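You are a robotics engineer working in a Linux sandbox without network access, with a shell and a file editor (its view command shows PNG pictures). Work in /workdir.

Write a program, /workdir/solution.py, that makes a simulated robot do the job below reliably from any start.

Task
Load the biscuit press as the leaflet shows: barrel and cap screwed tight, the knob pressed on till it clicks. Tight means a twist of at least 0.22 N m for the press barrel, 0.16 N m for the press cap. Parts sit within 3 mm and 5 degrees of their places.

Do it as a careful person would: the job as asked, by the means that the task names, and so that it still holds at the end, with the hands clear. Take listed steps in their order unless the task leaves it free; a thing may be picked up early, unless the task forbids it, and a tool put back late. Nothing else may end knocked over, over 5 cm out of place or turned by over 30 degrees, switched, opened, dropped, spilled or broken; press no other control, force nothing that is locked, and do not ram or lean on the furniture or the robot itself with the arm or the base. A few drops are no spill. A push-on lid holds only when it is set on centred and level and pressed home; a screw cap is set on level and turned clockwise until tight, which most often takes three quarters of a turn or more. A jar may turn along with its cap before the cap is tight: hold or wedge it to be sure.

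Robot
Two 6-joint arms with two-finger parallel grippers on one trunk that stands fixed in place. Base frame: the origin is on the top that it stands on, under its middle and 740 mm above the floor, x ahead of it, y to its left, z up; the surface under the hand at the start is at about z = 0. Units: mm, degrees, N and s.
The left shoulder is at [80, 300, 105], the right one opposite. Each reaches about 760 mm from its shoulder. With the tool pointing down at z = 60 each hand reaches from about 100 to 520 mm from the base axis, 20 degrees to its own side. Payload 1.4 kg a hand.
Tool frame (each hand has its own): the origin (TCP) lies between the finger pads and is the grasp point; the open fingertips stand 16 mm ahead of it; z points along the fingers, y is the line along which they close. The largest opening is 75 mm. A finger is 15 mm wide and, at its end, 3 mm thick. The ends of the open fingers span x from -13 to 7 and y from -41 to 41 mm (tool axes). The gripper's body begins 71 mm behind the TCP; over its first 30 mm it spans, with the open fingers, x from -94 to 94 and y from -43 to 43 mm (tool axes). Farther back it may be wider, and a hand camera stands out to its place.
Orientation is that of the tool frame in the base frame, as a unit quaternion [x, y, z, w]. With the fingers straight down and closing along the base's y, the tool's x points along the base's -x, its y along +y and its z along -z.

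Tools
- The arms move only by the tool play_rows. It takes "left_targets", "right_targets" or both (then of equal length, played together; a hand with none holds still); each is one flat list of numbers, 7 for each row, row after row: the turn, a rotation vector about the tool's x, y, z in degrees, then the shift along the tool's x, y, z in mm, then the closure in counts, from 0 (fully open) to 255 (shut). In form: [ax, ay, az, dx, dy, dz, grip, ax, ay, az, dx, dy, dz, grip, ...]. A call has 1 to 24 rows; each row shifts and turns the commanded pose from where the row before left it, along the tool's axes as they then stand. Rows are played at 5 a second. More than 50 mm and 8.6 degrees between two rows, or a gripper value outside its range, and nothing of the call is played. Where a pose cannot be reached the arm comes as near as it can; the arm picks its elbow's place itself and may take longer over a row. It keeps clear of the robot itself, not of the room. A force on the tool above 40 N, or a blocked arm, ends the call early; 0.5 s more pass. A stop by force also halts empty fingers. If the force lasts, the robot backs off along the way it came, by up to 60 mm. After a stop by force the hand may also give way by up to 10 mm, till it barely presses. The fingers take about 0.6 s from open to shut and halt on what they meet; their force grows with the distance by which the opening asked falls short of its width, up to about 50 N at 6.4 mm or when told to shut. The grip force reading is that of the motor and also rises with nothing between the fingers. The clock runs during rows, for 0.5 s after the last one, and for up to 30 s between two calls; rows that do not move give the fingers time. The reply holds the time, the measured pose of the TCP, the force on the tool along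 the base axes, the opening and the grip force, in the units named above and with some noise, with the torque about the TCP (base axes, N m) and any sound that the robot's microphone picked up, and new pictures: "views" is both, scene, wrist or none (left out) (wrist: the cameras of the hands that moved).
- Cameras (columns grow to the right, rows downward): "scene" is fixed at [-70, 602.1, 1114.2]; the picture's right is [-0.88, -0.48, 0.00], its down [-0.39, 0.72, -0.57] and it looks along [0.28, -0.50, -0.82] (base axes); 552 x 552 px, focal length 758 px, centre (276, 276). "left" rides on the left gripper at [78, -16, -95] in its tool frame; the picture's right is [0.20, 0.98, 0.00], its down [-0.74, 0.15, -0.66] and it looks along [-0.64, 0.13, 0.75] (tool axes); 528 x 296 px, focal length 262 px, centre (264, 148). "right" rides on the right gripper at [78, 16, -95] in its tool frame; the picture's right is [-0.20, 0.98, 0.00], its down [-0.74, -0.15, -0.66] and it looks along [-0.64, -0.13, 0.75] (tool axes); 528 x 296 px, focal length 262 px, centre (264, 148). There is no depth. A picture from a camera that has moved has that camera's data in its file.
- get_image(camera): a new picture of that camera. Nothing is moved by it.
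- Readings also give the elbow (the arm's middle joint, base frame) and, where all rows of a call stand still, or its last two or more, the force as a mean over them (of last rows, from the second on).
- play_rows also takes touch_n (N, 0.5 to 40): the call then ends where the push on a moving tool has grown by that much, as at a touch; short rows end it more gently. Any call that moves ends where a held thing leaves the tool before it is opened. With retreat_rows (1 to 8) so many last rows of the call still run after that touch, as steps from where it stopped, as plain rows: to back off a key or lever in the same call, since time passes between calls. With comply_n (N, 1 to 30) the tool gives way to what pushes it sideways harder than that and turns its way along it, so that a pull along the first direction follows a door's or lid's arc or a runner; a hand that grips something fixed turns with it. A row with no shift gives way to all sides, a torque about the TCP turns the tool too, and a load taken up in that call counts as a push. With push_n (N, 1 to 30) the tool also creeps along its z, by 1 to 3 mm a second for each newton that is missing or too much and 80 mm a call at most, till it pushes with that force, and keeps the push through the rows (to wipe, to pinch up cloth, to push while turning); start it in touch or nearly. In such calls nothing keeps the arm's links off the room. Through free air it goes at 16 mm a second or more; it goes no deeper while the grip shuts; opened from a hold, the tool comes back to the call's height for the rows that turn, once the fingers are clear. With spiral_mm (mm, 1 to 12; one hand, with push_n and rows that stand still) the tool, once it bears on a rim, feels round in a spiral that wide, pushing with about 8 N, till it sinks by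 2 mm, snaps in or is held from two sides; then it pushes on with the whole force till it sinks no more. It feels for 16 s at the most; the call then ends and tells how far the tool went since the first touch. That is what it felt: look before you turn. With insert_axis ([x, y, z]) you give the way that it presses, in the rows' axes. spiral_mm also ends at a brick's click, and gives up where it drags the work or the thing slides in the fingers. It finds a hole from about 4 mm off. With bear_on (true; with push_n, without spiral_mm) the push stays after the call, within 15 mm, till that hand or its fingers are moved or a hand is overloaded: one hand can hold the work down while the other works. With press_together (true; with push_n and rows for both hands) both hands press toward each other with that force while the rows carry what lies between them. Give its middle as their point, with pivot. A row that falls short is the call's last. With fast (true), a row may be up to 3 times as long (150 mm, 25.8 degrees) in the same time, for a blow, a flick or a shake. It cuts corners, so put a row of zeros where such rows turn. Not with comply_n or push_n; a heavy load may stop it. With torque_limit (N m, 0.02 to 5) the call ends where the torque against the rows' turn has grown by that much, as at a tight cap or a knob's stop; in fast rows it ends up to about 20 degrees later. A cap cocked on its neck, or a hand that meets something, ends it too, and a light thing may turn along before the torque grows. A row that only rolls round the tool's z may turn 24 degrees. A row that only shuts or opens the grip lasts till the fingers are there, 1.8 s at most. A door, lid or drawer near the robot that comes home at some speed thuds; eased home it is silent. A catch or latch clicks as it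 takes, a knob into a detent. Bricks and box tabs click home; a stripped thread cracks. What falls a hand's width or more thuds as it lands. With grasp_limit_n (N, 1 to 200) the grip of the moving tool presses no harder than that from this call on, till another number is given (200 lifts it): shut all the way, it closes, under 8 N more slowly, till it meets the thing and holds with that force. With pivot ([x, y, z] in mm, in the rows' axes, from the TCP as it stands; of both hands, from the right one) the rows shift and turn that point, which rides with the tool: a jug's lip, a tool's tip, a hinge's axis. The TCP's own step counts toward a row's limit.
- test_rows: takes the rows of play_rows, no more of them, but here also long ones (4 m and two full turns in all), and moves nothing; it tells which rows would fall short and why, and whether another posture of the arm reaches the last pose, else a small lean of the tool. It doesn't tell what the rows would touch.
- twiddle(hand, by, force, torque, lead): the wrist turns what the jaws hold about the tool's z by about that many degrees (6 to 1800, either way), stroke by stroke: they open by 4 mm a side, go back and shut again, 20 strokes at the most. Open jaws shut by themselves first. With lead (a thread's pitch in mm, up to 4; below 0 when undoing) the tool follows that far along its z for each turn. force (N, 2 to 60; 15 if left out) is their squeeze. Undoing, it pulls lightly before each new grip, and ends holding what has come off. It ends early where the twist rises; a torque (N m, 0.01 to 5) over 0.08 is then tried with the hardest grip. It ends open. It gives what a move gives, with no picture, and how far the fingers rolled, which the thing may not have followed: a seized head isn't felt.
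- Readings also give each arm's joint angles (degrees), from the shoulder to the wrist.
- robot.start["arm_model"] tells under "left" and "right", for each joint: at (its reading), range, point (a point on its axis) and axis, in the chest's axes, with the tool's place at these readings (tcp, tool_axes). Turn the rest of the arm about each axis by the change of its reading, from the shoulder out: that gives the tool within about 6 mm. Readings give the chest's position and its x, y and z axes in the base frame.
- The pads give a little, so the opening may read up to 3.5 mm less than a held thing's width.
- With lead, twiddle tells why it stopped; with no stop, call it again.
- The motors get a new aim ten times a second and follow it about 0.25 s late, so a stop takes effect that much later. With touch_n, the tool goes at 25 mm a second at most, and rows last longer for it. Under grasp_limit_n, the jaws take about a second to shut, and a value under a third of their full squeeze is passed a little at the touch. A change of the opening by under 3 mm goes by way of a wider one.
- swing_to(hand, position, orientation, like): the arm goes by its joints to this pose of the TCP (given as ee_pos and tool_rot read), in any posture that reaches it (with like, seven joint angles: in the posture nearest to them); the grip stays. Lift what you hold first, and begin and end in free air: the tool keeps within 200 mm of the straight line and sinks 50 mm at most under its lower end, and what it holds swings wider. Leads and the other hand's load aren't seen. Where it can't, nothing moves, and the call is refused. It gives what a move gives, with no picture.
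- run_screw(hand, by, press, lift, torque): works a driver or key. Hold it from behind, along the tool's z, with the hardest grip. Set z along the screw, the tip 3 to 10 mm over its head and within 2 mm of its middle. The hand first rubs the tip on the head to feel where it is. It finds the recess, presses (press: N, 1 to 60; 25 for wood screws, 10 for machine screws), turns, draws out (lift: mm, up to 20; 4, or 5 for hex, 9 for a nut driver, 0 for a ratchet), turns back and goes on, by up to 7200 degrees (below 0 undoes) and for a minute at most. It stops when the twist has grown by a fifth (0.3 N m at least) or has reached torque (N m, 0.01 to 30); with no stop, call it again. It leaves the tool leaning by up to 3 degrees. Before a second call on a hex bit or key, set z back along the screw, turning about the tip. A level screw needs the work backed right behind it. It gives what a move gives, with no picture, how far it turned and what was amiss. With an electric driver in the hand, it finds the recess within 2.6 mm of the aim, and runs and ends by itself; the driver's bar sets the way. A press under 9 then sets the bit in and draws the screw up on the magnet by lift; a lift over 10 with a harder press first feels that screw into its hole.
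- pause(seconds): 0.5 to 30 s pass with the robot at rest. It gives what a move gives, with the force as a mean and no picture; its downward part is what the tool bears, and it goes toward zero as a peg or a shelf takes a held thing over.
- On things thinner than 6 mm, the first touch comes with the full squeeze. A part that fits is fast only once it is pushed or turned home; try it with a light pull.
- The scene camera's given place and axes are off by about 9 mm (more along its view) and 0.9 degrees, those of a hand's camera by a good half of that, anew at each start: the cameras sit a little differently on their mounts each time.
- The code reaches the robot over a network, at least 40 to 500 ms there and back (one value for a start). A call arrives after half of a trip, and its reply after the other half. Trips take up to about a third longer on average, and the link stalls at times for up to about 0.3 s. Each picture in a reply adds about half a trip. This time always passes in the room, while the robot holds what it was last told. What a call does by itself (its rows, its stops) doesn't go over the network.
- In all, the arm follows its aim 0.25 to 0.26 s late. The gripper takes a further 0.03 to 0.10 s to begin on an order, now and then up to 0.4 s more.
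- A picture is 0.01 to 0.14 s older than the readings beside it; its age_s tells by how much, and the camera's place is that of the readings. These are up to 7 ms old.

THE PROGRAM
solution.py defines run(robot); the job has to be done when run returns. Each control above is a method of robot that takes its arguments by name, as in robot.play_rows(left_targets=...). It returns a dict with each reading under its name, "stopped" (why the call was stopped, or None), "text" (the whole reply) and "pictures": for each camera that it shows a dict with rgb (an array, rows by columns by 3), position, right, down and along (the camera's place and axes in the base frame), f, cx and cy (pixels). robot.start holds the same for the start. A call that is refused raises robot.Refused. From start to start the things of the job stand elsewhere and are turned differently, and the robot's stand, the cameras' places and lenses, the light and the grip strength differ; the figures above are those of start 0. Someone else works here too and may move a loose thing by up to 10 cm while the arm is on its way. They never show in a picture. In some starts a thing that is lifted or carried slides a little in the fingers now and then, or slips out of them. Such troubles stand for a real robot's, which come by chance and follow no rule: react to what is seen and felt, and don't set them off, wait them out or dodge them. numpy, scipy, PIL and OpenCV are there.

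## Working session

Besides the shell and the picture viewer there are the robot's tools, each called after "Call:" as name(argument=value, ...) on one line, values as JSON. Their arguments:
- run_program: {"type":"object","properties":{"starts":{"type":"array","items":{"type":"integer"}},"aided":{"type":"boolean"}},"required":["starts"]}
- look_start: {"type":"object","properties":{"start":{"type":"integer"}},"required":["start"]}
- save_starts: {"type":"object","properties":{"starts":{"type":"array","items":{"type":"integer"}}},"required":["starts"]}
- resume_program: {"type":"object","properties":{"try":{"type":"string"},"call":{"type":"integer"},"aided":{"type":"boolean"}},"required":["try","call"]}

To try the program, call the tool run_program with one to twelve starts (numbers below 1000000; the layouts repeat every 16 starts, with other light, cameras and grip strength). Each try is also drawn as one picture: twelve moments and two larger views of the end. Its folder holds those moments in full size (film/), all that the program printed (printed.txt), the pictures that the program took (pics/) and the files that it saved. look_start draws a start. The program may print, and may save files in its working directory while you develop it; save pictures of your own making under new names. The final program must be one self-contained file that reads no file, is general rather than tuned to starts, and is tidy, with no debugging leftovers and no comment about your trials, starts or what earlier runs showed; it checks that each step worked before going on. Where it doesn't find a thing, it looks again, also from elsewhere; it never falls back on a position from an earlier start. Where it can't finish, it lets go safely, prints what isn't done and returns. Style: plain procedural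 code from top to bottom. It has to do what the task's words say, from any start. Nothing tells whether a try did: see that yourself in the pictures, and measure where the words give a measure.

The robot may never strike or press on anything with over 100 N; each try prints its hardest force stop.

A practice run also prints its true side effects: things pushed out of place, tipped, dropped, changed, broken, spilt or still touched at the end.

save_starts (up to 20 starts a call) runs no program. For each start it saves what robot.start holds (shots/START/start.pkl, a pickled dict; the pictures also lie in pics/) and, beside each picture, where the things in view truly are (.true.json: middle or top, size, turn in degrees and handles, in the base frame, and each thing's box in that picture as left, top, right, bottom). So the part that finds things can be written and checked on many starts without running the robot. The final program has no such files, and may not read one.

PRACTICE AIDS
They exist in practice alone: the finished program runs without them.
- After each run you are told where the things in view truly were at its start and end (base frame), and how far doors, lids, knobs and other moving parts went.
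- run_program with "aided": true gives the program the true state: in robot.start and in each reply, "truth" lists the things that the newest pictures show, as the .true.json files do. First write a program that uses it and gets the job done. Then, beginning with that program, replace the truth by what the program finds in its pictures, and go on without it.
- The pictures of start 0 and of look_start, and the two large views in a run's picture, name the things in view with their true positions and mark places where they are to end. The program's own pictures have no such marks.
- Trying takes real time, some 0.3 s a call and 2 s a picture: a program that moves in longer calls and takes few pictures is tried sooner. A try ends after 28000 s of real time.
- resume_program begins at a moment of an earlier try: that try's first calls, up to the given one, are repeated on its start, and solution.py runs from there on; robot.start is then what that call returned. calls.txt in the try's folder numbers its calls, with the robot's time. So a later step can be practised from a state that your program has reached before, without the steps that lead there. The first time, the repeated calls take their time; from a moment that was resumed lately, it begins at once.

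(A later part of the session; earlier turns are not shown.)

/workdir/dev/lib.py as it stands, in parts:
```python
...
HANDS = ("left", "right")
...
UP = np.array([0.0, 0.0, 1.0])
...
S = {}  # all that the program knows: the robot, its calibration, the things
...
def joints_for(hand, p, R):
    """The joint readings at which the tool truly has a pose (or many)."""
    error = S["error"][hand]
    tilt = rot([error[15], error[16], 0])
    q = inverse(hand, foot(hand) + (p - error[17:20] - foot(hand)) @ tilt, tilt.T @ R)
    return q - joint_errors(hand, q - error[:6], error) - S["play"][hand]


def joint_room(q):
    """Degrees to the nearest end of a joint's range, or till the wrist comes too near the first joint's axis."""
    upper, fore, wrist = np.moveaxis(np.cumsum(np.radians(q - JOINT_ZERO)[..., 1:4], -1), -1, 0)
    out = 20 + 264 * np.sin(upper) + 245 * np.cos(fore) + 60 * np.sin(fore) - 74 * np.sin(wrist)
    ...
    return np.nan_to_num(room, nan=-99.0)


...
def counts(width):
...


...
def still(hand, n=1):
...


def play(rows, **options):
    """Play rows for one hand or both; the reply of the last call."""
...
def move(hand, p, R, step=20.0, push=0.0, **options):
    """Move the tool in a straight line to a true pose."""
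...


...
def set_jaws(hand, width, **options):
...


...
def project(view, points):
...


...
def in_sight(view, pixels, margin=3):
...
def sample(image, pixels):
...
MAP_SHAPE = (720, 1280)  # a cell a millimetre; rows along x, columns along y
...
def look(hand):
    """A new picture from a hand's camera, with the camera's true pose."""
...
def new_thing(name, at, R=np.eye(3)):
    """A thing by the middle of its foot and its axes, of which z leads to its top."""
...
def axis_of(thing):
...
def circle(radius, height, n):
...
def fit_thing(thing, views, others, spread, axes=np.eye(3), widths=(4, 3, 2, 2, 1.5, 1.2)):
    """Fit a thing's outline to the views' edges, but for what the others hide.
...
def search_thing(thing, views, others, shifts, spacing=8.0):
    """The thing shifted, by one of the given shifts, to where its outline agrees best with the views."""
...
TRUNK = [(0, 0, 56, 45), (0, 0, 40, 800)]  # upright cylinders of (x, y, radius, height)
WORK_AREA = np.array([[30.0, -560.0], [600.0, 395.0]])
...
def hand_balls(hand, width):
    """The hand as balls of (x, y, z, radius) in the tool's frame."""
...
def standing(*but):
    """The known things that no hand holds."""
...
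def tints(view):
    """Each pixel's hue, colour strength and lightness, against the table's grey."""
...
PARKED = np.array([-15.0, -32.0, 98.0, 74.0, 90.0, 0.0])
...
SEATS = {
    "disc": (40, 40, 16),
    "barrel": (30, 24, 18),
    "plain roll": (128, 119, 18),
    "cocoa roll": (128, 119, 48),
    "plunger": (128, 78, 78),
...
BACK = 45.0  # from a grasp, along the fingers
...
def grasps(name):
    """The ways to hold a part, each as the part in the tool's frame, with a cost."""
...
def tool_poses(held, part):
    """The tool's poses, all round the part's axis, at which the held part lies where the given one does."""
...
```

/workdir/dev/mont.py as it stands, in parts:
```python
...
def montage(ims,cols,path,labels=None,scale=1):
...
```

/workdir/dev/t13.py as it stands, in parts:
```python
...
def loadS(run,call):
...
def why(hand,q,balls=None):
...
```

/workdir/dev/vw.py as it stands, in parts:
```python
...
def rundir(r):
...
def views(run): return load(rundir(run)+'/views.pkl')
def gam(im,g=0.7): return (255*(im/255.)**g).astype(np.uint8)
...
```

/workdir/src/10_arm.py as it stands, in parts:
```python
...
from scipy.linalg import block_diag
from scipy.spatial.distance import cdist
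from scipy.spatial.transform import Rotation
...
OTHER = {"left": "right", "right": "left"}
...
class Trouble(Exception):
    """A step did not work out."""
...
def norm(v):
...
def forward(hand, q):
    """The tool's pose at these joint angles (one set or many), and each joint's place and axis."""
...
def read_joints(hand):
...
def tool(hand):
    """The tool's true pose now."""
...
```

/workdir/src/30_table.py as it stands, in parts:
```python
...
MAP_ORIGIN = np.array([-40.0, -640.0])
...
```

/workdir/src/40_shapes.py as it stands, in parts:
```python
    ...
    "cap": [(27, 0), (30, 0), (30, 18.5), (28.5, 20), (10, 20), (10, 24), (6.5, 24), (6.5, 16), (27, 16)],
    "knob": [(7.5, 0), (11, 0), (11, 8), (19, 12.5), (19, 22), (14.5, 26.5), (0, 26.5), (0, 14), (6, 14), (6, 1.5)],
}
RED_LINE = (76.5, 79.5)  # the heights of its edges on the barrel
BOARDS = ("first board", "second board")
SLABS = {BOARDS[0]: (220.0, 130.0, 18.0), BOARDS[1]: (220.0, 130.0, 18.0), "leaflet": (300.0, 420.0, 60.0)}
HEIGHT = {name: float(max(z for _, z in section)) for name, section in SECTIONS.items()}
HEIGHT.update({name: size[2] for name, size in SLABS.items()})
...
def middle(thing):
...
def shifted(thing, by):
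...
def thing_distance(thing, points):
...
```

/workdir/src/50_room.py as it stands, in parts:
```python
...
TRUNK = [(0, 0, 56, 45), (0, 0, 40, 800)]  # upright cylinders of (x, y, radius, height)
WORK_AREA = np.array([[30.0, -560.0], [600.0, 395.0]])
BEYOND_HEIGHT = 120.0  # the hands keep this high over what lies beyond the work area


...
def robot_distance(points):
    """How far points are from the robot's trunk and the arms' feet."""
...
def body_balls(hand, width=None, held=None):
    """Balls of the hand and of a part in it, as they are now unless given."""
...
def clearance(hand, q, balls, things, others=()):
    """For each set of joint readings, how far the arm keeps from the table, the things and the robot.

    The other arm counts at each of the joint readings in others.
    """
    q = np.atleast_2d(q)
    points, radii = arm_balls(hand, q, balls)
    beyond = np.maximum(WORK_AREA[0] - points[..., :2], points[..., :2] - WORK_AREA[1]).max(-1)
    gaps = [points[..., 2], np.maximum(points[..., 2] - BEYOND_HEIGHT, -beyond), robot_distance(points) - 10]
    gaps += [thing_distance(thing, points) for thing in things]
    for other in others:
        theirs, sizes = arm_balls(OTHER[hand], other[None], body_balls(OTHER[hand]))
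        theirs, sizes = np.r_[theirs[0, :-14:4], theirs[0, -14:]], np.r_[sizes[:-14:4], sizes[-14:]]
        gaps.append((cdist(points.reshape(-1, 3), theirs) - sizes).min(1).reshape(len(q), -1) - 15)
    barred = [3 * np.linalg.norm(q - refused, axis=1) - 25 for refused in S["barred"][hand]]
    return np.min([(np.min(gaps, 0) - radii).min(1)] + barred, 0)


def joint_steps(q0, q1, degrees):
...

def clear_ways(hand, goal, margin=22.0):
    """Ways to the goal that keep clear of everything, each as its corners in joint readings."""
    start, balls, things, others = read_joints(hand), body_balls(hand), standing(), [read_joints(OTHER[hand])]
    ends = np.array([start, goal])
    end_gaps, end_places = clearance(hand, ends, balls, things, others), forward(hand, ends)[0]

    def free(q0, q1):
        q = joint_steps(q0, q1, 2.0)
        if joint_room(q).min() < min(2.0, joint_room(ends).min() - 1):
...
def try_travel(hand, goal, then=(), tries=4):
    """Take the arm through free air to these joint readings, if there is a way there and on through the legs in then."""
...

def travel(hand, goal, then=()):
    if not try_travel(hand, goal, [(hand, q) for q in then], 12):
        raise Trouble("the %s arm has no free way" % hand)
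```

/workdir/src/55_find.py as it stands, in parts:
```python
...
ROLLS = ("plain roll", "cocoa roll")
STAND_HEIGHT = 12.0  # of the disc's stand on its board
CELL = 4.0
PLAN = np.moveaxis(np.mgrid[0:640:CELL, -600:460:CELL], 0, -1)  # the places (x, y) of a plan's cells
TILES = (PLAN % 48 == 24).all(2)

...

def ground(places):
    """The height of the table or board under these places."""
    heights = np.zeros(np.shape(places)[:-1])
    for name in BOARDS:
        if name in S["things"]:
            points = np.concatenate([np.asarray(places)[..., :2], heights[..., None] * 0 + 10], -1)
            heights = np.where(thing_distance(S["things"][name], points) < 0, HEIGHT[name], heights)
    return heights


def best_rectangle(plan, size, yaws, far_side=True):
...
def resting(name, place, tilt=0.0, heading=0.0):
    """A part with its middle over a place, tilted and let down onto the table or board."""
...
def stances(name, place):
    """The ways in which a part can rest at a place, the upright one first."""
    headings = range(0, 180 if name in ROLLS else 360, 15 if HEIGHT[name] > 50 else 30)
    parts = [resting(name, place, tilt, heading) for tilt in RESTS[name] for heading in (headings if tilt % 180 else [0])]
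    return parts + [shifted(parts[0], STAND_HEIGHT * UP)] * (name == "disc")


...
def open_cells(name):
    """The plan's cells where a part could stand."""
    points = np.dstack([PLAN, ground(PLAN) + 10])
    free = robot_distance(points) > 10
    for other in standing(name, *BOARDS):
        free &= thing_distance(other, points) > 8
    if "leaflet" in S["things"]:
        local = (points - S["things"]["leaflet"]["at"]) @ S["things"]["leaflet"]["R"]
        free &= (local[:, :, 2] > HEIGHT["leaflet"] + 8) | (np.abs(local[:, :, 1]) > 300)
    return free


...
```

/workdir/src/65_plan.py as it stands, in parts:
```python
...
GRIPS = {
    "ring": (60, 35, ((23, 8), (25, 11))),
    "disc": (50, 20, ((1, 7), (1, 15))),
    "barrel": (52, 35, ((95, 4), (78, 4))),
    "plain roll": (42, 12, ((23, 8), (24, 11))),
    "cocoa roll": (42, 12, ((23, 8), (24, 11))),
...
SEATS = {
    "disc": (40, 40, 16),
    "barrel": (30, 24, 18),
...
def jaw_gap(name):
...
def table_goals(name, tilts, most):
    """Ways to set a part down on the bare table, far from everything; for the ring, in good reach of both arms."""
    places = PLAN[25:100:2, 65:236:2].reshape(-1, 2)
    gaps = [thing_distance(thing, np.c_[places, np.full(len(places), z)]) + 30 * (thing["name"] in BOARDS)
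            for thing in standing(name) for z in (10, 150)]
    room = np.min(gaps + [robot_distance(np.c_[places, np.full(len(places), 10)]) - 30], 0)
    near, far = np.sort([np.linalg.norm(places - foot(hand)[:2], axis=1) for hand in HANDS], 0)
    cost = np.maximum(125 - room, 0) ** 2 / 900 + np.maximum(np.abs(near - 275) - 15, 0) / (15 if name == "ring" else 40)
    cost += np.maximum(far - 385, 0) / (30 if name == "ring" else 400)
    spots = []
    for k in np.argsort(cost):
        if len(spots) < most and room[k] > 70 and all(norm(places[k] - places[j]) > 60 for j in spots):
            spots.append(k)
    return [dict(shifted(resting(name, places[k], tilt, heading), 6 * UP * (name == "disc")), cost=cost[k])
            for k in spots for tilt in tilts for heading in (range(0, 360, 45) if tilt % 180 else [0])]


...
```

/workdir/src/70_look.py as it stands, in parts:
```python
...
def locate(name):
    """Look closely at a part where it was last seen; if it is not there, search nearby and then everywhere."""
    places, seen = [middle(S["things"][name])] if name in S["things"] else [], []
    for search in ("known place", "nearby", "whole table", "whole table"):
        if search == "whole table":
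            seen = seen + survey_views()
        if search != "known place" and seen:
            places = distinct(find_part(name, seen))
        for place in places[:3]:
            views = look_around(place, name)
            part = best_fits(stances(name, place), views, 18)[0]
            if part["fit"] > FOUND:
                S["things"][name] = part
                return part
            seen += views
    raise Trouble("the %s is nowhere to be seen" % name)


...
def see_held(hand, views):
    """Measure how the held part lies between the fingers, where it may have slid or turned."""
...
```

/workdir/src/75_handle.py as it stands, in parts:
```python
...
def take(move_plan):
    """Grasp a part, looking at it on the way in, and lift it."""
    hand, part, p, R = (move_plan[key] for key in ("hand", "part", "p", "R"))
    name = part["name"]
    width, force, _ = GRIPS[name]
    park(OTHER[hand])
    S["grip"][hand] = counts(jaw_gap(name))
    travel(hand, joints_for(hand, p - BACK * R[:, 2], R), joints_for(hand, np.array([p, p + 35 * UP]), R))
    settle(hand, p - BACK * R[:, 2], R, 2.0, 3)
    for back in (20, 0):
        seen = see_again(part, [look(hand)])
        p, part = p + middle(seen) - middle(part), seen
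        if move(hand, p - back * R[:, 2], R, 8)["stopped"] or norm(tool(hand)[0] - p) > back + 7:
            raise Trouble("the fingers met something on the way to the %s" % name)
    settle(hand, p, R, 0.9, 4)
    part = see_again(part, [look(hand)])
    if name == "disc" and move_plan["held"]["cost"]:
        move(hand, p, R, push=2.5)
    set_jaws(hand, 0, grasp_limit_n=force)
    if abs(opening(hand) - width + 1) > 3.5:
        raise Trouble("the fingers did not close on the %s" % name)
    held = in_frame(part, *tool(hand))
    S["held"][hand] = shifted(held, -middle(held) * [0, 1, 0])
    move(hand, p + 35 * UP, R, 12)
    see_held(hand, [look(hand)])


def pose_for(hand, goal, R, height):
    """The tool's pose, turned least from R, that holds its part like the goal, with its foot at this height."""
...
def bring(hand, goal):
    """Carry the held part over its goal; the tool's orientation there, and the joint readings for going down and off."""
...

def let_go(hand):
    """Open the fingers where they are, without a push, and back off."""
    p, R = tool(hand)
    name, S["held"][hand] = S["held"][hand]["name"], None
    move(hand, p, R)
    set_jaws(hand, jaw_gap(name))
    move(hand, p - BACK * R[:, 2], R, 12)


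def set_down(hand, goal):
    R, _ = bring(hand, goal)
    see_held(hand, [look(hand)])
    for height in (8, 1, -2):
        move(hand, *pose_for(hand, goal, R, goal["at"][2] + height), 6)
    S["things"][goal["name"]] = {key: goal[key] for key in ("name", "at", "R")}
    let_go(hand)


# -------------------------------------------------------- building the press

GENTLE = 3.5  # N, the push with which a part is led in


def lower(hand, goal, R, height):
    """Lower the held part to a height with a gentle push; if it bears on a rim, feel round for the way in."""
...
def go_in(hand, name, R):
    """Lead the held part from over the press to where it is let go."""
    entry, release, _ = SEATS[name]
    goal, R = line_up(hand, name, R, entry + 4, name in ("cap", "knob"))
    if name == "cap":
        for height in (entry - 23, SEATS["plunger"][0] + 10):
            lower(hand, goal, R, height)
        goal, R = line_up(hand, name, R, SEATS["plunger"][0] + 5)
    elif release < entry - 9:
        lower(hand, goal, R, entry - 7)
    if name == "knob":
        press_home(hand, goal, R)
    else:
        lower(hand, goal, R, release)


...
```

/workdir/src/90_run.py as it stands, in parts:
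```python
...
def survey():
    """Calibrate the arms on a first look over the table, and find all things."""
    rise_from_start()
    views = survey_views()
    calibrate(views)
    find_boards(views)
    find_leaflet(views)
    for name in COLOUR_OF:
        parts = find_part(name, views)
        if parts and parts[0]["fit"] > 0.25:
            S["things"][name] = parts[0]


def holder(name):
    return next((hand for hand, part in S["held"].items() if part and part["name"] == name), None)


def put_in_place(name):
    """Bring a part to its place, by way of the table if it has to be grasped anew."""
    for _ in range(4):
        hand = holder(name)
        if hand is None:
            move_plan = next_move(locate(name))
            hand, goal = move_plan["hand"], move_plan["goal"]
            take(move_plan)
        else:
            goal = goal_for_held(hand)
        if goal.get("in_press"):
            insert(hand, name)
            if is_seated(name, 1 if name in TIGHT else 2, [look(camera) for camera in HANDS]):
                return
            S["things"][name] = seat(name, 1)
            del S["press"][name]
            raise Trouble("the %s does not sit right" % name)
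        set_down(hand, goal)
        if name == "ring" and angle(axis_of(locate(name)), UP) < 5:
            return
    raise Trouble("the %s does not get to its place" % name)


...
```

```bash
cd /workdir/dev; for d in ../runs/029*; do echo "$(basename $d | cut -c10-) $(grep -A3 'lowered 176' $d/dev.txt | grep -E 'lowered|pressed|snap' | sed -E 's/.*(lowered|pressed).* F (\[[^]]*\]).*foot (\[.*\]).*/\1 \2 \3/; s/.*snap.*/snap/' | tr '\n' ' ')"; done; for n in disc barrel "plain roll" "cocoa roll" plunger cap knob; do echo "$n: $(cat ../runs/029*/dev.txt | grep "seated .*\] $n " | sed -E "s/.*\] $n ([0-9.inf]+) .* fit ([0-9.]+) .*/\1\/\2/" | tr '\n' ' ')"; done
```

```text
57 lowered [ 0.5 -1.2 -0.2] [ -0.6   1.3 177.4] snap pressed [-0.2 -2.   6.8] [ -0.2   2.4 168.1] 
58 lowered [-0.1 -1.3  1.1] [  0.1   0.5 174.4] snap pressed [ 0.5 -0.6  8.1] [  1.2   1.9 167.7] 
59 lowered [ 0.3 -1.6  0.2] [  0.1  -0.8 175.8] snap pressed [-0.5  1.4  5.9] [ -1.5   0.7 168.9] 
60 lowered [0.3 0.4 0.6] [  0.4  -0.8 176.8] snap pressed [ 0.2 -1.1  5.3] [  0.1   0.5 167.7] 
61 lowered [-0.5 -0.1  0.7] [ -0.5  -0.1 177.3] snap pressed [ 0.4 -0.7  3.9] [ -0.1   1.1 168.5] 
62 lowered [1.  0.7 0.5] [  2.   -0.4 177. ] snap pressed [0.4 0.6 7.2] [  1.7  -2.1 167.7] 
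63 
64 lowered [ 1.2 -2.3  2.4] [ -1.   -2.2 174. ] snap pressed [ 0.3 -1.4  7.7] [  0.2  -0.5 166.8] 
65 lowered [ 0.  -2.1  1.3] [  0.7  -2.1 177.2] snap pressed [-0.6  1.5  3.7] [ -0.2  -2.  166.3] 
66 
69 lowered [0.7 2.4 1.6] [ -0.8   0.2 175.8] snap pressed [0.9 0.4 6.9] [ -0.9  -0.  168.9] 
70 
disc: 0.09/0.42 0.25/0.44 0.06/0.42 0.16/0.43 0.24/0.48 0.29/0.43 0.21/0.43 0.26/0.42 0.44/0.44 0.37/0.50 1.75/0.48 0.41/0.53 3.95/0.40 2.91/0.34 
barrel: 0.03/0.42 0.10/0.41 0.17/0.32 0.07/0.42 0.07/0.41 0.06/0.45 0.04/0.37 0.10/0.36 0.15/0.42 0.10/0.45 0.09/0.39 0.05/0.34 0.11/0.33 0.05/0.32 0.08/0.48 0.04/0.49 0.10/0.41 0.10/0.42 0.06/0.46 0.05/0.42 0.10/0.38 0.14/0.36 
plain roll: 0.30/0.32 0.14/0.34 0.17/0.40 0.27/0.35 inf/0.12 0.02/0.36 0.14/0.20 0.17/0.30 0.51/0.31 0.13/0.39 1.10/0.31 0.16/0.24 0.15/0.19 
cocoa roll: 0.17/0.20 3.66/0.16 0.20/0.27 0.46/0.21 0.45/0.18 2.90/0.18 0.36/0.28 0.34/0.16 0.17/0.19 0.25/0.21 0.08/0.20 inf/0.14 0.17/0.23 0.11/0.32 
plunger: 0.31/0.28 0.09/0.29 0.30/0.34 0.33/0.24 0.29/0.23 0.08/0.31 0.31/0.29 0.20/0.33 0.07/0.32 0.32/0.30 0.36/0.28 
cap: 0.30/0.52 0.33/0.59 0.29/0.49 0.43/0.55 0.45/0.46 0.24/0.56 0.29/0.39 0.54/0.47 0.62/0.44 0.34/0.57 0.25/0.44 0.59/0.46 0.46/0.46 0.41/0.46 0.35/0.61 0.36/0.54 0.23/0.45 0.29/0.59 0.29/0.46 0.17/0.57 
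knob: 0.49/0.38 0.10/0.49 0.17/0.44 0.22/0.45 0.11/0.52 0.18/0.48 0.17/0.46 0.19/0.46 0.32/0.51 
```

```bash
cd /workdir/dev; for d in ../runs/029*; do echo "$(basename $d | cut -c10-) $(grep -E 'swing|===== tighten' $d/dev.txt | sed -E 's/.*tighten (.).*/| \1/; s/.*push (9).*turned ([-0-9]+) of.*stop (.).*/\2\3/; s/.*push 2.*turned ([-0-9]+) of 12 .*Tz ([-0-9.]+).*/Tz=\2/; s/.*push 2.*turned ([-0-9]+) of.*stop (.).*/h\1\2/' | tr -d F | tr '\n' ' ')"; done; grep -h "crack" ../runs/029*/dev.txt | head -3
```

```text
57 | b 199 200 199 h173T h18T h13T Tz=0.27 | c 128 127 127 127 127 h83T h2T Tz=0.33 
58 | b 199 199 199 h152T h3T Tz=0.33 | c 199 199 198 h127T h2T Tz=0.27 
59 | b 199 199 199 h169T h8T Tz=0.31 | c 199 199 199 h119T h2T Tz=0.2 
60 | b 191 191 191 h188T h13T Tz=0.37 | c 143 143 144 143 h142 h12T h4T Tz=0.51 
61 | b 159 159 159 159 h115T h3T Tz=0.46 | c 139 140 139 139 h139 h21T h7T Tz=0.25 
62 | b 163 163 163 163 h119T h1T Tz=0.44 | c 115 116 115 115 115 h115 h29T h4T Tz=0.37 
63 | b 198 199 199 h168T h3T Tz=0.37 | c 199 199 199 h131T h2T Tz=0.37 
64 | b 199 200 199 h197 h1T h13T Tz=0.44 | c 140 139 139 139 h139 h20T h2T Tz=0.38 
65 | b 159 159 159 159 h123T h14T Tz=0.11 | c 135 135 136 135 h135 h36T h5T Tz=0.27 
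66 | b 198 199 199 h149T h2T Tz=0.35 
69 | b 199 199 199 h152T h11T Tz=0.41 | c 139 139 140 139 h139 h46T h1T Tz=0.34 
70 
```

```bash
cd /workdir/dev; cat > t15.py <<'E'
from t13 import *
import glob
loadS('029_start66',430);part=S['things']['cap'];print(part['at'],S['things']['ring']['at'])
rows=[]
for hand in HANDS:
  for held in grasps('cap'):
    p,R=tool_poses(held,part);lift=35*UP
    q=joints_for(hand,np.array([p,p-BACK*R[:,:,2],p+lift/2,p+lift]),np.array([R]*4));room=joint_room(q).min(0)
    for k in np.flatnonzero(room>-5):
        w=min((why(hand,q[j,k],hand_balls(hand,75))[2][0] for j in range(4)))
        rows.append((min(w[0],room[k]*3),hand,round(np.degrees(np.arctan2(-axis_of(held)[0],-axis_of(held)[2]))),round(room[k]),q[0,k].round(),w))
for r in sorted(rows,key=lambda r:-r[0])[:8]: print(r)
E
OMP_NUM_THREADS=1 python3 t15.py; python3 - <<'E'
import cv2
im=cv2.imread('/workdir/runs/029_start66/film.png');print(im.shape)
E
ls ../runs/029_start66/film | tail -3
```

```text
[  20.4 -166.1   -0.2] [204.7  57.5   0.1]
(-22, 'right', -50, 10, array([ 49.,  19., 140.,  62.,  57.,  36.]), (-22, 'beyond', -222))
(-22, 'right', -45, 8, array([ 50.,  13., 142.,  60.,  59.,  40.]), (-22, 'beyond', -222))
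(-22, 'right', -10, 2, array([ 73., -23., 148.,  57.,  80.,  73.]), (-22, 'beyond', -222))
(-23, 'right', -10, 1, array([ 73., -23., 149.,  56.,  80.,  73.]), (-23, 'beyond', -222))
(-23, 'right', -40, 7, array([ 52.,   7., 143.,  59.,  61.,  44.]), (-23, 'beyond', -222))
(-23, 'right', -30, 4, array([ 57.,  -5., 146.,  58.,  66.,  52.]), (-23, 'beyond', -222))
(-23, 'right', -20, 3, array([ 64., -15., 147.,  57.,  72.,  62.]), (-23, 'beyond', -222))
(-24, 'right', -30, 4, array([ 57.,  -4., 146.,  57.,  66.,  53.]), (-24, 'beyond', -222))
(1000, 1280, 3)
09_515s.png
10_638s.png
11_760s.png
```

View /workdir/runs/029_start66/film/11_760s.png

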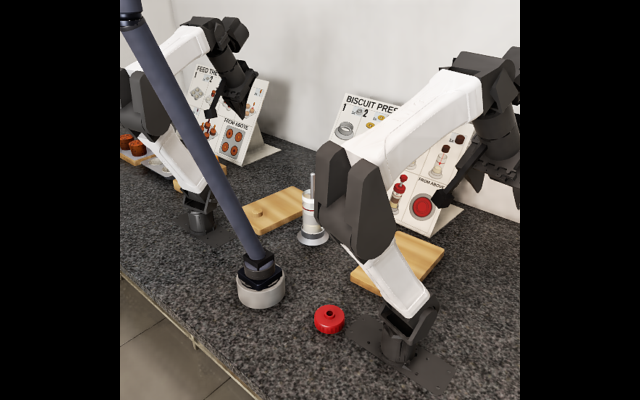

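```bash
cd /workdir/dev; cat > t16.py <<'E'
from t13 import *
from vw import views,gam
from mont import montage
out=[]
for run in ('029_start66','029_start57','029_start61','029_start64'):
  for i,v in enumerate(views(run)):
    if 'c' not in v or i<16: continue
    px=project(v,np.array([[0,0,30.],[0,0,220.]]))
    if ((np.array([0,0,100.])-v['c'])@v['R'][:,2]>50) and (px>10).all() and (px<[520,290]).all():
        im=gam(v['rgb']).copy()
        for x,y,r,h in TRUNK:
            for z in np.arange(0,min(h,400)+1,45):
                for a in project(v,circle(r,z,40)+[x,y,0]): cv2.circle(im,tuple(np.clip(a,-999,999).astype(int).tolist()),1,(0,255,0),-1)
        out.append(im)
print(len(out));montage(out[::max(1,len(out)//2)][:2],2,'/tmp/m.png',['a','b'],1)
E
python3 t16.py
```

```text
15
```

View /tmp/m.png

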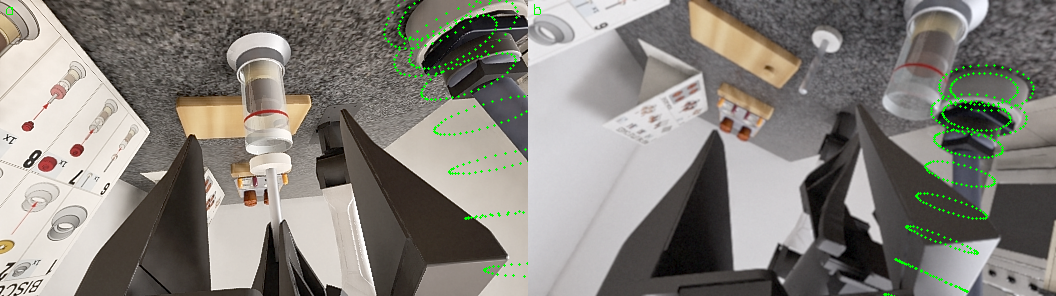

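```bash
cd /workdir/dev; sed -n 95,140p ../src/30_table.py; cat > t17.py <<'E'
from t13 import *
from mont import montage
import glob,os
out=[]
for run in ('029_start65','029_start58','029_start64','029_start61'):
    f=sorted(int(os.path.basename(x)[2:-4]) for x in glob.glob(rundir(run)+'/S_*.pkl'))[0];loadS(run,f)
    w=S['map'][1];im=np.dstack([(w>0)*120+np.clip(w/w.max()*400,0,135)]*3).astype(np.uint8)
    a,b=(WORK_AREA-MAP_ORIGIN).astype(int)
    print(w.shape);cv2.rectangle(im,tuple(a.tolist()),tuple(b.tolist()),(255,0,0),2)
    out.append(im)
montage(out,4,'/tmp/m.png',list('abcd'),0.35)
E
python3 t17.py
```

```text
    fine = cv2.GaussianBlur(grey, (0, 0), 0.9) - cv2.GaussianBlur(grey, (0, 0), 2.5)
    grain = cv2.medianBlur(np.clip(np.abs(fine) * 2000, 0, 255).astype(np.uint8), 9)
    mask = (colour < 0.28) & (soft.mean(2) < 165) & (grain > 14) & ~finger_mask(view)
    return grey, cv2.morphologyEx(mask.astype(np.uint8), cv2.MORPH_OPEN, np.ones((11, 11), np.uint8))


def flatten(view):
    """The table's speckle as seen from straight above, and how well it was seen."""
    if "speckle" not in view:
        view["speckle"] = speckle_mask(view)
    grey, mask = view["speckle"]
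    c, flags = view["c"], cv2.WARP_INVERSE_MAP
    H = table_warp(view, MAP_ORIGIN)
    x = (MAP_ORIGIN[0] + np.arange(MAP_SHAPE[0], dtype=np.float32) - np.float32(c[0]))[:, None]
    y = (MAP_ORIGIN[1] + np.arange(MAP_SHAPE[1], dtype=np.float32) - np.float32(c[1]))[None]
    ahead = x * view["R"][0, 2] + y * view["R"][1, 2] > c[2] * view["R"][2, 2]
    coarse = (x * x + y * y + np.float32(c[2] ** 2)) / np.float32(c[2] * view["K"][0, 0])
    seen = cv2.warpPerspective(mask, H, MAP_SHAPE[::-1], flags=flags | cv2.INTER_NEAREST) * (ahead & (coarse < 3.6))
    texture, weight = np.zeros(MAP_SHAPE, np.float32), np.zeros(MAP_SHAPE, np.float32)
    left, top, w, h = cv2.boundingRect(seen.astype(np.uint8))
    if min(w, h) > 2 * PATCH:
        box = np.s_[top:top + h, left:left + w]
        m = seen[box].astype(np.float32)
        g = cv2.warpPerspective(grey, H @ [[1, 0, left], [0, 1, top], [0, 0, 1.0]], (w, h),
                                flags=flags | cv2.INTER_LINEAR, borderMode=cv2.BORDER_REPLICATE)
        band = (masked_blur(g, m, 1.0) - masked_blur(g, m, 4.0)) * m
        texture[box] = np.clip(band / (np.sqrt(masked_blur(band * band, m, 8.0)) + 1e-3), -2.5, 2.5)
        weight[box] = m / (0.5 + coarse[box] ** 2)
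    return texture, weight


def masked_blur(image, mask, sigma):
    return cv2.GaussianBlur(image * mask, (0, 0), sigma) / (cv2.GaussianBlur(mask, (0, 0), sigma) + 1e-3)


def peak_offset(a, b, c):
    return 0.5 * (a - c) / min(a - 2 * b + c, -1e-6)


def match_speckle(first, second, reach):
    """Places (x, y) of the same patches of speckle in two flattened pictures."""
    both = cv2.blur(((first[1] > 0) & (second[1] > 0)).astype(np.float32), (2 * PATCH + 1,) * 2) > 0.85
    edge, step = PATCH + reach, int(np.clip(np.sqrt(both.sum() / 120), 10, 30))
    pairs = []
    for i, j in np.argwhere(both[edge:-edge:step, edge:-edge:step]) * step + edge:
        patch = first[0][i - PATCH:i + PATCH + 1, j - PATCH:j + PATCH + 1]
(720, 1280)
(720, 1280)
(720, 1280)
(720, 1280)
```

View /tmp/m.png

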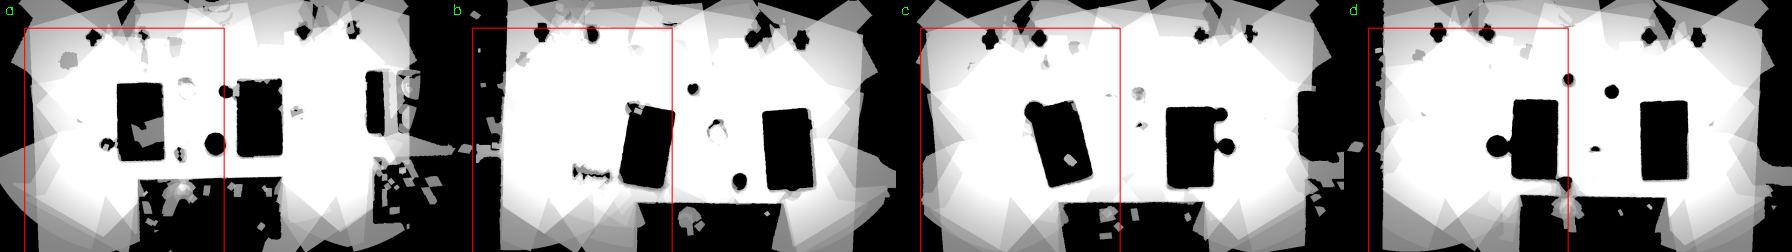

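```bash
cd /workdir/dev; sed -n 1,30p ../src/30_table.py; grep -n "def sample" -A8 ../src/*.py | cut -d- -f3- ; cat > t18.py <<'E'
from t13 import *
from vw import views,gam
from mont import montage
import glob,os,re
def steps(run):
    return [(int(m[1]),m[2]) for m in re.finditer(r'\[(\d+)\] ===== (\w+ [a-z ]+) t=',open(rundir(run)+'/dev.txt').read())]
def prep(v):
    u=new_view_like(v);return u
cases=[]
for n in (57,58,59,60,61,62,63,64,65,66,69):
    run=f'029_start{n}';st=steps(run);V=views(run)
    for name,nxt in (('plain roll','put cocoa roll'),('cocoa roll','put plunger')):
        c=[a for a,b in st if b==nxt][0];loadS(run,c)
        txt=open(rundir(run)+'/dev.txt').read()
        m=re.search(r"seated \['(\d+)\w!?', '(\d+)\w!?'\] "+name,txt);i,j=int(m[1]),int(m[2])
        cases.append((n,name,{k:S[k] for k in ('things','press','held','error','mount','grey')},[V[i],V[j]],[V[i-2],V[i-1]]))
pickle.dump(cases,open('cache/rolls.pkl','wb'))
out=[]
for n,name,s,after,before in cases[:12]:
    for v in after:
        c=project(v,s['things']['ring']['at']+50*UP).astype(int);im=cv2.copyMakeBorder(v['rgb'],200,200,200,200,0)
        c=np.clip(c,-100,600)+200;out.append(im[c[1]-70:c[1]+70,c[0]-70:c[0]+70])
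montage(out,8,'/tmp/m.png',['']*len(out),1)
E
python3 t18.py
```

```text
# ------------------------------------------- locating the cameras on the table

MAP_ORIGIN = np.array([-40.0, -640.0])
MAP_SHAPE = (720, 1280)  # a cell a millimetre; rows along x, columns along y
PATCH = 14


def picture_pose(picture):
    axes = np.array([picture["right"], picture["down"], picture["along"]], float).T
    return np.array(picture["position"], float), Rotation.from_matrix(axes).as_matrix()


def mount(hand, error):
    """The camera's true place and axes in the tool's frame."""
    c, R = S["mount"][hand]
    return c + error[6:9], rot(error[9:12]) @ R


def new_view(hand, picture):
    c, R = picture_pose(picture)
    mount_c, mount_R = S["mount"][hand]
    tool_R = R @ mount_R.T
    view = {"hand": hand, "rgb": np.asarray(picture["rgb"])[:, :, :3], "q": read_joints(hand),
            "read": (c - tool_R @ mount_c, tool_R), "opening": opening(hand), "play": np.zeros(6),
            "other": (*tool(OTHER[hand]), opening(OTHER[hand])),
            "K": np.array([[picture["f"], 0, picture["cx"] - 0.5],
                           [0, picture["f"], picture["cy"] - 0.5], [0, 0, 1]])}
    place_view(view)
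../src/25_edges.py:59:def sample(image, pixels):
    grid = np.asarray(pixels, np.float32)
    rows = grid.reshape(len(grid), -1, 2)
    values = cv2.remap(image, rows, None, cv2.INTER_LINEAR, borderMode=cv2.BORDER_REPLICATE)
    return values.reshape(grid.shape[:-1] + image.shape[2:])


def shades(view):
    """Lightness and two colour differences, on which edges are measured."""
```

View /tmp/m.png

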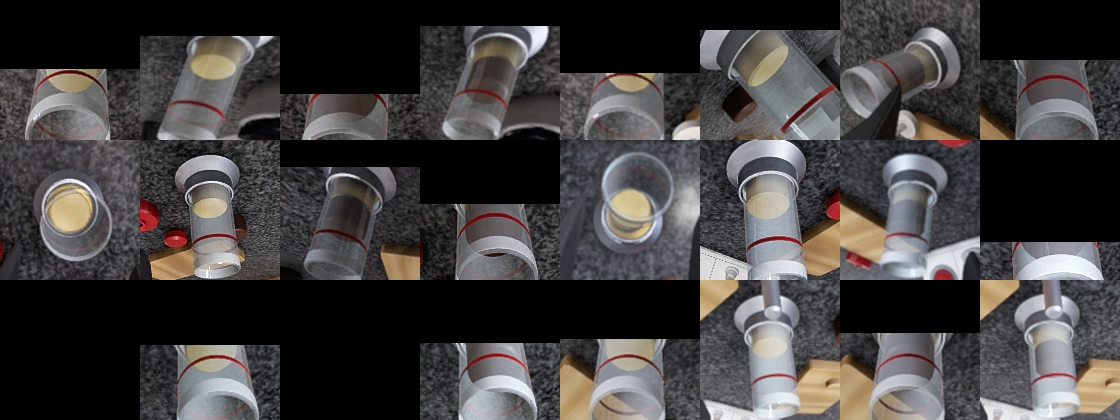

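```bash
cd /workdir/dev; cat > t19.py <<'E'
from t13 import *
from vw import views
import re
def steps(run):
    return [(int(m[1]),m[2]) for m in re.finditer(r'\[(\d+)\] ===== (\w+ [a-z ]+) t=',open(rundir(run)+'/dev.txt').read())]
def top_tint(name,v):
    # warmth of the top face against a band just over it
    ring=S['things']['ring']['at'];z=SEATS[name][2]+30
    hue,strength,light=tints(v);pts=np.r_[circle(6,z,8),circle(13,z,16)]+ring*[1,1,0]
    px=project(v,pts);ok=in_sight(v,px)
    if ok.mean()<0.6: return None
    a=sample(strength*np.cos(np.radians(hue)),px[ok]);b=sample(strength*np.sin(np.radians(hue)),px[ok]);l=sample(light,px[ok])
    return f"{np.degrees(np.arctan2(np.median(b),np.median(a))):.0f}/{np.hypot(np.median(a),np.median(b)):.2f}/{np.median(l):.1f}"
for name,nxt in (('plain roll','put cocoa roll'),('cocoa roll','put plunger')):
  for n in (57,58,59,60,61,62,63,64,65,66,69):
    run=f'029_start{n}';st=steps(run);V=views(run)
    c=[a for a,b in st if b==nxt][0];loadS(run,c)
    m=re.search(r"seated \['(\d+)\w!?', '(\d+)\w!?'\] "+name,open(rundir(run)+'/dev.txt').read());i,j=int(m[1]),int(m[2])
    o=[]
    for W in ([V[i],V[j]],[V[i-2],V[i-1]]):
        expected = new_thing(name, [*S["things"]["ring"]["at"][:2], SEATS[name][2]]);others=standing(name)
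        part = search_thing(expected, W, others, np.arange(-8, 8.1)[:, None] * UP)
        part = fit_thing(part, W, others, [1.5, 1.5, 3, 2, 2, 0.1], widths=(3, 2, 1.5, 1.2))
        o.append(f"dz {part['at'][2]-SEATS[name][2]:.1f} fit {part['fit']:.2f} "+' '.join(str(top_tint(name,v)) for v in W))
    print(name[:5],n,'IN',o[0],'| OUT',o[1])
E
OMP_NUM_THREADS=1 python3 t19.py
```

```text
plain 57 IN dz 0.5 fit 0.32 None 80/0.30/0.6 | OUT dz -2.5 fit 0.00 None 171/0.04/0.3
plain 58 IN dz 0.3 fit 0.34 None 79/0.25/0.8 | OUT dz -1.4 fit 0.02 None 176/0.05/0.4
plain 59 IN dz 0.3 fit 0.40 76/0.34/0.9 80/0.21/0.9 | OUT dz 1.3 fit 0.09 76/0.36/0.7 -175/0.06/0.8
plain 60 IN dz -0.1 fit 0.35 74/0.32/0.9 79/0.13/1.0 | OUT dz 3.2 fit 0.19 74/0.31/0.8 179/0.06/1.0
plain 61 IN dz 1.1 fit 0.12 None None | OUT dz -8.5 fit 0.08 None -0/0.05/0.7
plain 62 IN dz 0.3 fit 0.20 73/0.15/0.6 85/0.10/0.8 | OUT dz -2.3 fit 0.04 None 162/0.05/0.8
plain 63 IN dz 0.4 fit 0.30 75/0.32/0.8 77/0.27/0.8 | OUT dz 2.1 fit 0.05 72/0.45/0.5 164/0.05/0.7
plain 64 IN dz 1.3 fit 0.31 None 78/0.33/0.7 | OUT dz 7.7 fit 0.10 None 151/0.05/0.2
plain 65 IN dz 0.3 fit 0.39 None 76/0.32/0.7 | OUT dz -7.4 fit 0.04 None 123/0.04/0.3
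plain 66 IN dz 2.8 fit 0.31 131/0.04/1.0 82/0.29/0.9 | OUT dz 2.6 fit 0.20 -146/0.07/1.1 74/0.40/0.7
plain 69 IN dz 0.4 fit 0.19 None 89/0.10/0.8 | OUT dz -1.1 fit 0.04 None -162/0.05/0.9
cocoa 57 IN dz 0.0 fit 0.20 None 18/0.20/-0.1 | OUT dz -4.7 fit 0.02 -143/0.08/0.1 47/0.02/0.1
cocoa 58 IN dz 9.1 fit 0.16 6/0.08/0.2 -10/0.02/0.3 | OUT dz 8.3 fit 0.15 -137/0.02/0.5 -171/0.03/0.6
cocoa 59 IN dz -1.2 fit 0.21 16/0.20/-0.3 -41/0.01/0.5 | OUT dz -3.7 fit 0.13 -10/0.02/0.0 -168/0.04/0.8
cocoa 60 IN dz -1.1 fit 0.18 -8/0.11/0.3 None | OUT dz -3.3 fit 0.14 -130/0.02/0.6 None
cocoa 61 IN dz 7.3 fit 0.18 None -38/0.00/0.6 | OUT dz 5.1 fit 0.12 None -177/0.02/0.8
cocoa 62 IN dz -0.9 fit 0.16 -162/0.01/0.5 -3/0.06/0.4 | OUT dz -4.1 fit 0.09 172/0.04/0.6 152/0.02/0.7
cocoa 63 IN dz 0.4 fit 0.19 -5/0.08/0.4 None | OUT dz 9.1 fit 0.09 -166/0.04/0.9 None
cocoa 64 IN dz -0.2 fit 0.21 -152/0.02/0.6 None | OUT dz 4.5 fit 0.09 -169/0.06/0.8 None
cocoa 65 IN dz -0.0 fit 0.20 11/0.19/-0.1 None | OUT dz 9.6 fit 0.11 132/0.02/0.4 None
cocoa 66 IN dz 0.1 fit 0.14 1/0.04/0.5 None | OUT dz 8.6 fit 0.07 -157/0.04/1.0 None
cocoa 69 IN dz -0.3 fit 0.32 8/0.15/0.1 20/0.21/0.1 | OUT dz -5.7 fit 0.18 -143/0.02/0.5 19/0.20/0.3
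```

```bash
cd /workdir/dev; cat > sub.py <<'E'
def sub(f,a,b):
    p='/workdir/src/'+f;s=open(p).read();assert s.count(a)==1,(f,a,s.count(a));open(p,'w').write(s.replace(a,b))
def redef(f,name,new):
    import re
    p='/workdir/src/'+f;s=open(p).read()
    m=re.search(r'^def '+name+r'\(.*?(?=\n\n\n|\n*\Z)',s,re.S|re.M);assert m,name
    open(p,'w').write(s[:m.start()]+new.strip('\n')+s[m.end():])
E
python3 - <<'E'
from sub import *
redef('50_room.py','clear_ways','''
def clear_ways(hand, goal):
    """Ways to the goal that keep clear of everything, each as its corners in joint readings; roomy ones first."""
    start, balls, things, others = read_joints(hand), body_balls(hand), standing(), [read_joints(OTHER[hand])]
    ends = np.array([start, goal])
    end_gaps, end_places = clearance(hand, ends, balls, things, others), forward(hand, ends)[0]

    def spare_room(q):
        from_ends = (end_gaps - 1 + margin / 90 * cdist(forward(hand, q)[0], end_places)).min(1)
        return clearance(hand, q, balls, things, others) - np.minimum(margin, from_ends)

    def free(q0, q1):
        q = joint_steps(q0, q1, 2.0)
        if joint_room(q).min() < min(2.0, joint_room(ends).min() - 1):
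            return False
        return all(spare_room(q[k::4]).min() >= 0 for k in range(min(4, len(q))))

    def length(*way):
        return sum(norm((b - a) * [1.5, 1.5, 1.5, 1, 1, 0.5]) for a, b in zip(way, way[1:]))

    for margin in (22.0, 10.0):
        if free(start, goal):
            yield [goal]
        firsts, lasts = [], []
        for spread in (12, 20, 30, 50):
            shares = np.clip(S["chance"].uniform(-0.3, 1.3, (300, 1)), 0, 1)
            vias = start + (goal - start) * shares + S["chance"].normal(0, spread, (300, 6))
            vias = vias[joint_room(vias) > 4]
            vias = vias[spare_room(vias) > 10] if len(vias) else vias
            for via in sorted(vias, key=lambda q: length(start, q, goal))[:50]:
                first, last = free(start, via), free(via, goal)
                if first and last:
                    yield [via, goal]
                firsts, lasts = firsts + [via] * first, lasts + [via] * last
            pairs = sorted(product(firsts[-25:], lasts[-25:]), key=lambda pair: length(start, *pair, goal))
            yield from ([a, b, goal] for a, b in pairs[::len(pairs) // 60 + 1] if free(a, b))
''')
redef('50_room.py','travel','''
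def travel(hand, goal, then=()):
    """As try_travel, but a goal that there is no way to is barred, so that the next plan is another."""
    if not try_travel(hand, goal, [(hand, q) for q in then], 12):
        S["barred"][hand] += [goal] * (goal is not PARKED)
        raise Trouble("the %s arm has no free way" % hand)
''')
sub('50_room.py','''WORK_AREA = np.array([[30.0, -560.0], [600.0, 395.0]])
BEYOND_HEIGHT = 120.0  # the hands keep this high over what lies beyond the work area
''','''WORK_AREA = np.array([[-70.0, -560.0], [600.0, 380.0]])
BEYOND_HEIGHT = 120.0  # the hands keep this high where the table is not known to be free
CELL = 4.0
PLAN = np.moveaxis(np.mgrid[-96:640:CELL, -600:560:CELL], 0, -1)  # the places (x, y) of a plan's cells


def cells(places, origin, size, shape):
    """The indices, in a grid of this shape, of the cells that these places lie in."""
    indices = np.clip((places[..., :2] - origin) / size + 0.5, 0, np.array(shape) - 1).astype(int)
    return indices[..., 0], indices[..., 1]


def note_known_table():
    """Work out how far each cell lies inside what is known: the work area, table seen bare, and the things found."""
    known = (S["map"][1][cells(PLAN, MAP_ORIGIN, 1.0, MAP_SHAPE)] > 0) & (PLAN[:, :, 0] > 0)
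    known |= ((PLAN > WORK_AREA[0]) & (PLAN < WORK_AREA[1])).all(2)
    for thing in standing("leaflet"):
        known |= thing_distance(thing, np.dstack([PLAN, np.full(known.shape, middle(thing)[2])])) < 16
    known[[0, -1]] = known[:, [0, -1]] = False
    S["known"] = CELL * (distance_transform_edt(known) - distance_transform_edt(~known))
''')
sub('50_room.py','''    beyond = np.maximum(WORK_AREA[0] - points[..., :2], points[..., :2] - WORK_AREA[1]).max(-1)
    gaps = [points[..., 2], np.maximum(points[..., 2] - BEYOND_HEIGHT, -beyond), robot_distance(points) - 10]
''','''    inside = S["known"][cells(points, PLAN[0, 0], CELL, PLAN.shape[:2])]
    gaps = [points[..., 2], np.maximum(points[..., 2] - BEYOND_HEIGHT, inside), robot_distance(points) - 10]
''')
sub('50_room.py','''len(q), -1) - 15)''','''len(q), -1) - 20)''')
sub('10_arm.py','from scipy.spatial.distance','from scipy.ndimage import distance_transform_edt\nfrom scipy.spatial.distance')
sub('55_find.py','''STAND_HEIGHT = 12.0  # of the disc's stand on its board
CELL = 4.0
PLAN = np.moveaxis(np.mgrid[0:640:CELL, -600:460:CELL], 0, -1)  # the places (x, y) of a plan's cells
''','')
sub('55_find.py','''    return parts + [shifted(parts[0], STAND_HEIGHT * UP)] * (name == "disc")''','''    return parts + [shifted(parts[0], HEIGHT["stand"] * UP)] * (name == "disc" and "stand" not in S["things"])''')
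redef('55_find.py','ground','''
def ground(places):
    """The height of the table, a board or the disc's stand under these places."""
    places = np.asarray(places)[..., :2]
    heights = np.zeros(places.shape[:-1])
    for base in (S["things"][name] for name in BASES if name in S["things"]):
        points = np.concatenate([places, np.full_like(places[..., :1], middle(base)[2])], -1)
        heights = np.where(thing_distance(base, points) < 0, base["at"][2] + HEIGHT[base["name"]], heights)
    return heights
''')
sub('55_find.py','standing(name, *BOARDS)','standing(name, *BASES)')
sub('70_look.py','standing(name, *BOARDS)','standing(name, *BASES)')
sub('40_shapes.py','''(6, 14), (6, 1.5)],
''','''(6, 14), (6, 1.5)],
    "stand": [(0, 0), (20, 0), (20, 12), (0, 12)],
''')
sub('40_shapes.py','''BOARDS = ("first board", "second board")
''','''BOARDS = ("first board", "second board")
BASES = (*BOARDS, "stand")  # what parts may rest on; the disc's stand is on a board
''')
sub('65_plan.py','''    places = PLAN[25:100:2, 65:236:2].reshape(-1, 2)
''','''    places = np.mgrid[100:400:8.0, -340:341:8.0].reshape(2, -1).T
''')
sub('90_run.py','''            S["things"][name] = parts[0]
''','''            S["things"][name] = parts[0]
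    disc = S["things"].get("disc")
    if disc and disc["at"][2] > ground(disc["at"]) + 6:
        S["things"]["stand"] = new_thing("stand", [*disc["at"][:2], ground(disc["at"])])
    note_known_table()
''')
sub('70_look.py','''                S["things"][name] = part
                return part
''','''                S["things"][name] = part
                note_known_table()
                return part
''')
# handling
sub('75_handle.py','> back + 7:','> back + 10:')
sub('75_handle.py','''    name = part["name"]
    width, force, _ = GRIPS[name]
''','''    name, lift = part["name"], part.get("lift", 35) * UP
    width, force, _ = GRIPS[name]
''')
sub('75_handle.py','np.array([p, p + 35 * UP])','np.array([p, p + lift])')
sub('75_handle.py','move(hand, p + 35 * UP, R, 12)','move(hand, p + lift, R, 12)')
redef('75_handle.py','let_go','''
def let_go(hand):
    """Open the fingers where they are, without a push and just a little at first, and back off."""
    p, R = tool(hand)
    name, S["held"][hand] = S["held"][hand]["name"], None
    move(hand, p, R)
    set_jaws(hand, GRIPS[name][0] + 6)
    S["grip"][hand] = counts(GRIPS[name][0] + 6 if name == "disc" else jaw_gap(name))
    play({hand: still(hand, 2)})
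    move(hand, p - BACK * R[:, 2], R, 12)
''')
redef('75_handle.py','set_down','''
def set_down(hand, goal):
    """Set the held part down on the table. A spot where it meets something is kept clear of from then on."""
    R, _ = bring(hand, goal)
    see_held(hand, [look(hand)])
    for height in (12, 6, 1, -2):
        p, R = pose_for(hand, goal, R, goal["at"][2] + height)
        if move(hand, p, R, 6)["stopped"] or tool(hand)[0][2] > p[2] + 11:
            S["things"]["something"] = resting("cap", goal["at"])
            raise Trouble("something is in the way of the %s" % goal["name"])
    S["things"][goal["name"]] = {key: goal[key] for key in ("name", "at", "R")}
    let_go(hand)
''')
sub('65_plan.py','"disc": (40, 40, 16),','"disc": (41, 41, 16),')
sub('75_handle.py','''    elif release < entry - 9:
        lower(hand, goal, R, entry - 7)
''','''    elif release < entry - 9:
        lower(hand, goal, R, entry - (4.5 if name == "knob" else 7))
''')
E
grep -n "BOARDS\|PLAN\b" ../src/*.py | cut -c8-150
```

```text
40_shapes.py:19:BOARDS = ("first board", "second board")
40_shapes.py:20:BASES = (*BOARDS, "stand")  # what parts may rest on; the disc's stand is on a board
40_shapes.py:21:SLABS = {BOARDS[0]: (220.0, 130.0, 18.0), BOARDS[1]: (220.0, 130.0, 18.0), "leaflet": (300.0, 420.0, 60.0)}
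50_room.py:9:PLAN = np.moveaxis(np.mgrid[-96:640:CELL, -600:560:CELL], 0, -1)  # the places (x, y) of a plan's cells
50_room.py:20:    known = (S["map"][1][cells(PLAN, MAP_ORIGIN, 1.0, MAP_SHAPE)] > 0) & (PLAN[:, :, 0] > 0)
50_room.py:21:    known |= ((PLAN > WORK_AREA[0]) & (PLAN < WORK_AREA[1])).all(2)
50_room.py:23:        known |= thing_distance(thing, np.dstack([PLAN, np.full(known.shape, middle(thing)[2])])) < 16
50_room.py:87:    inside = S["known"][cells(points, PLAN[0, 0], CELL, PLAN.shape[:2])]
55_find.py:20:TILES = (PLAN % 48 == 24).all(2)
55_find.py:44:    points = np.dstack([PLAN, heights + 0 * PLAN[:, :, 0]])
55_find.py:76:            best = (top, PLAN[i, j], yaw)
55_find.py:81:    plan = colour_plan(views, "wood", HEIGHT[BOARDS[0]])
55_find.py:82:    for name in BOARDS:
55_find.py:89:            plan[thing_distance(board, np.dstack([PLAN, 0 * plan])) < 12] = 0
55_find.py:126:    points = np.dstack([PLAN, ground(PLAN) + 10])
55_find.py:138:    heights = ground(PLAN) + min(HEIGHT[name] / 2, 22)
55_find.py:143:    return [np.r_[PLAN[i, j], heights[i, j]] for i, j in sorted(peaks, key=lambda ij: -plan[tuple(ij)])[:most]]
55_find.py:211:        guesses += [resting(name, place) for place in PLAN[open_cells(name) & TILES]]
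65_plan.py:109:    gaps = [thing_distance(thing, np.c_[places, np.full(len(places), z)]) + 30 * (thing["name"] in BOARDS)
```

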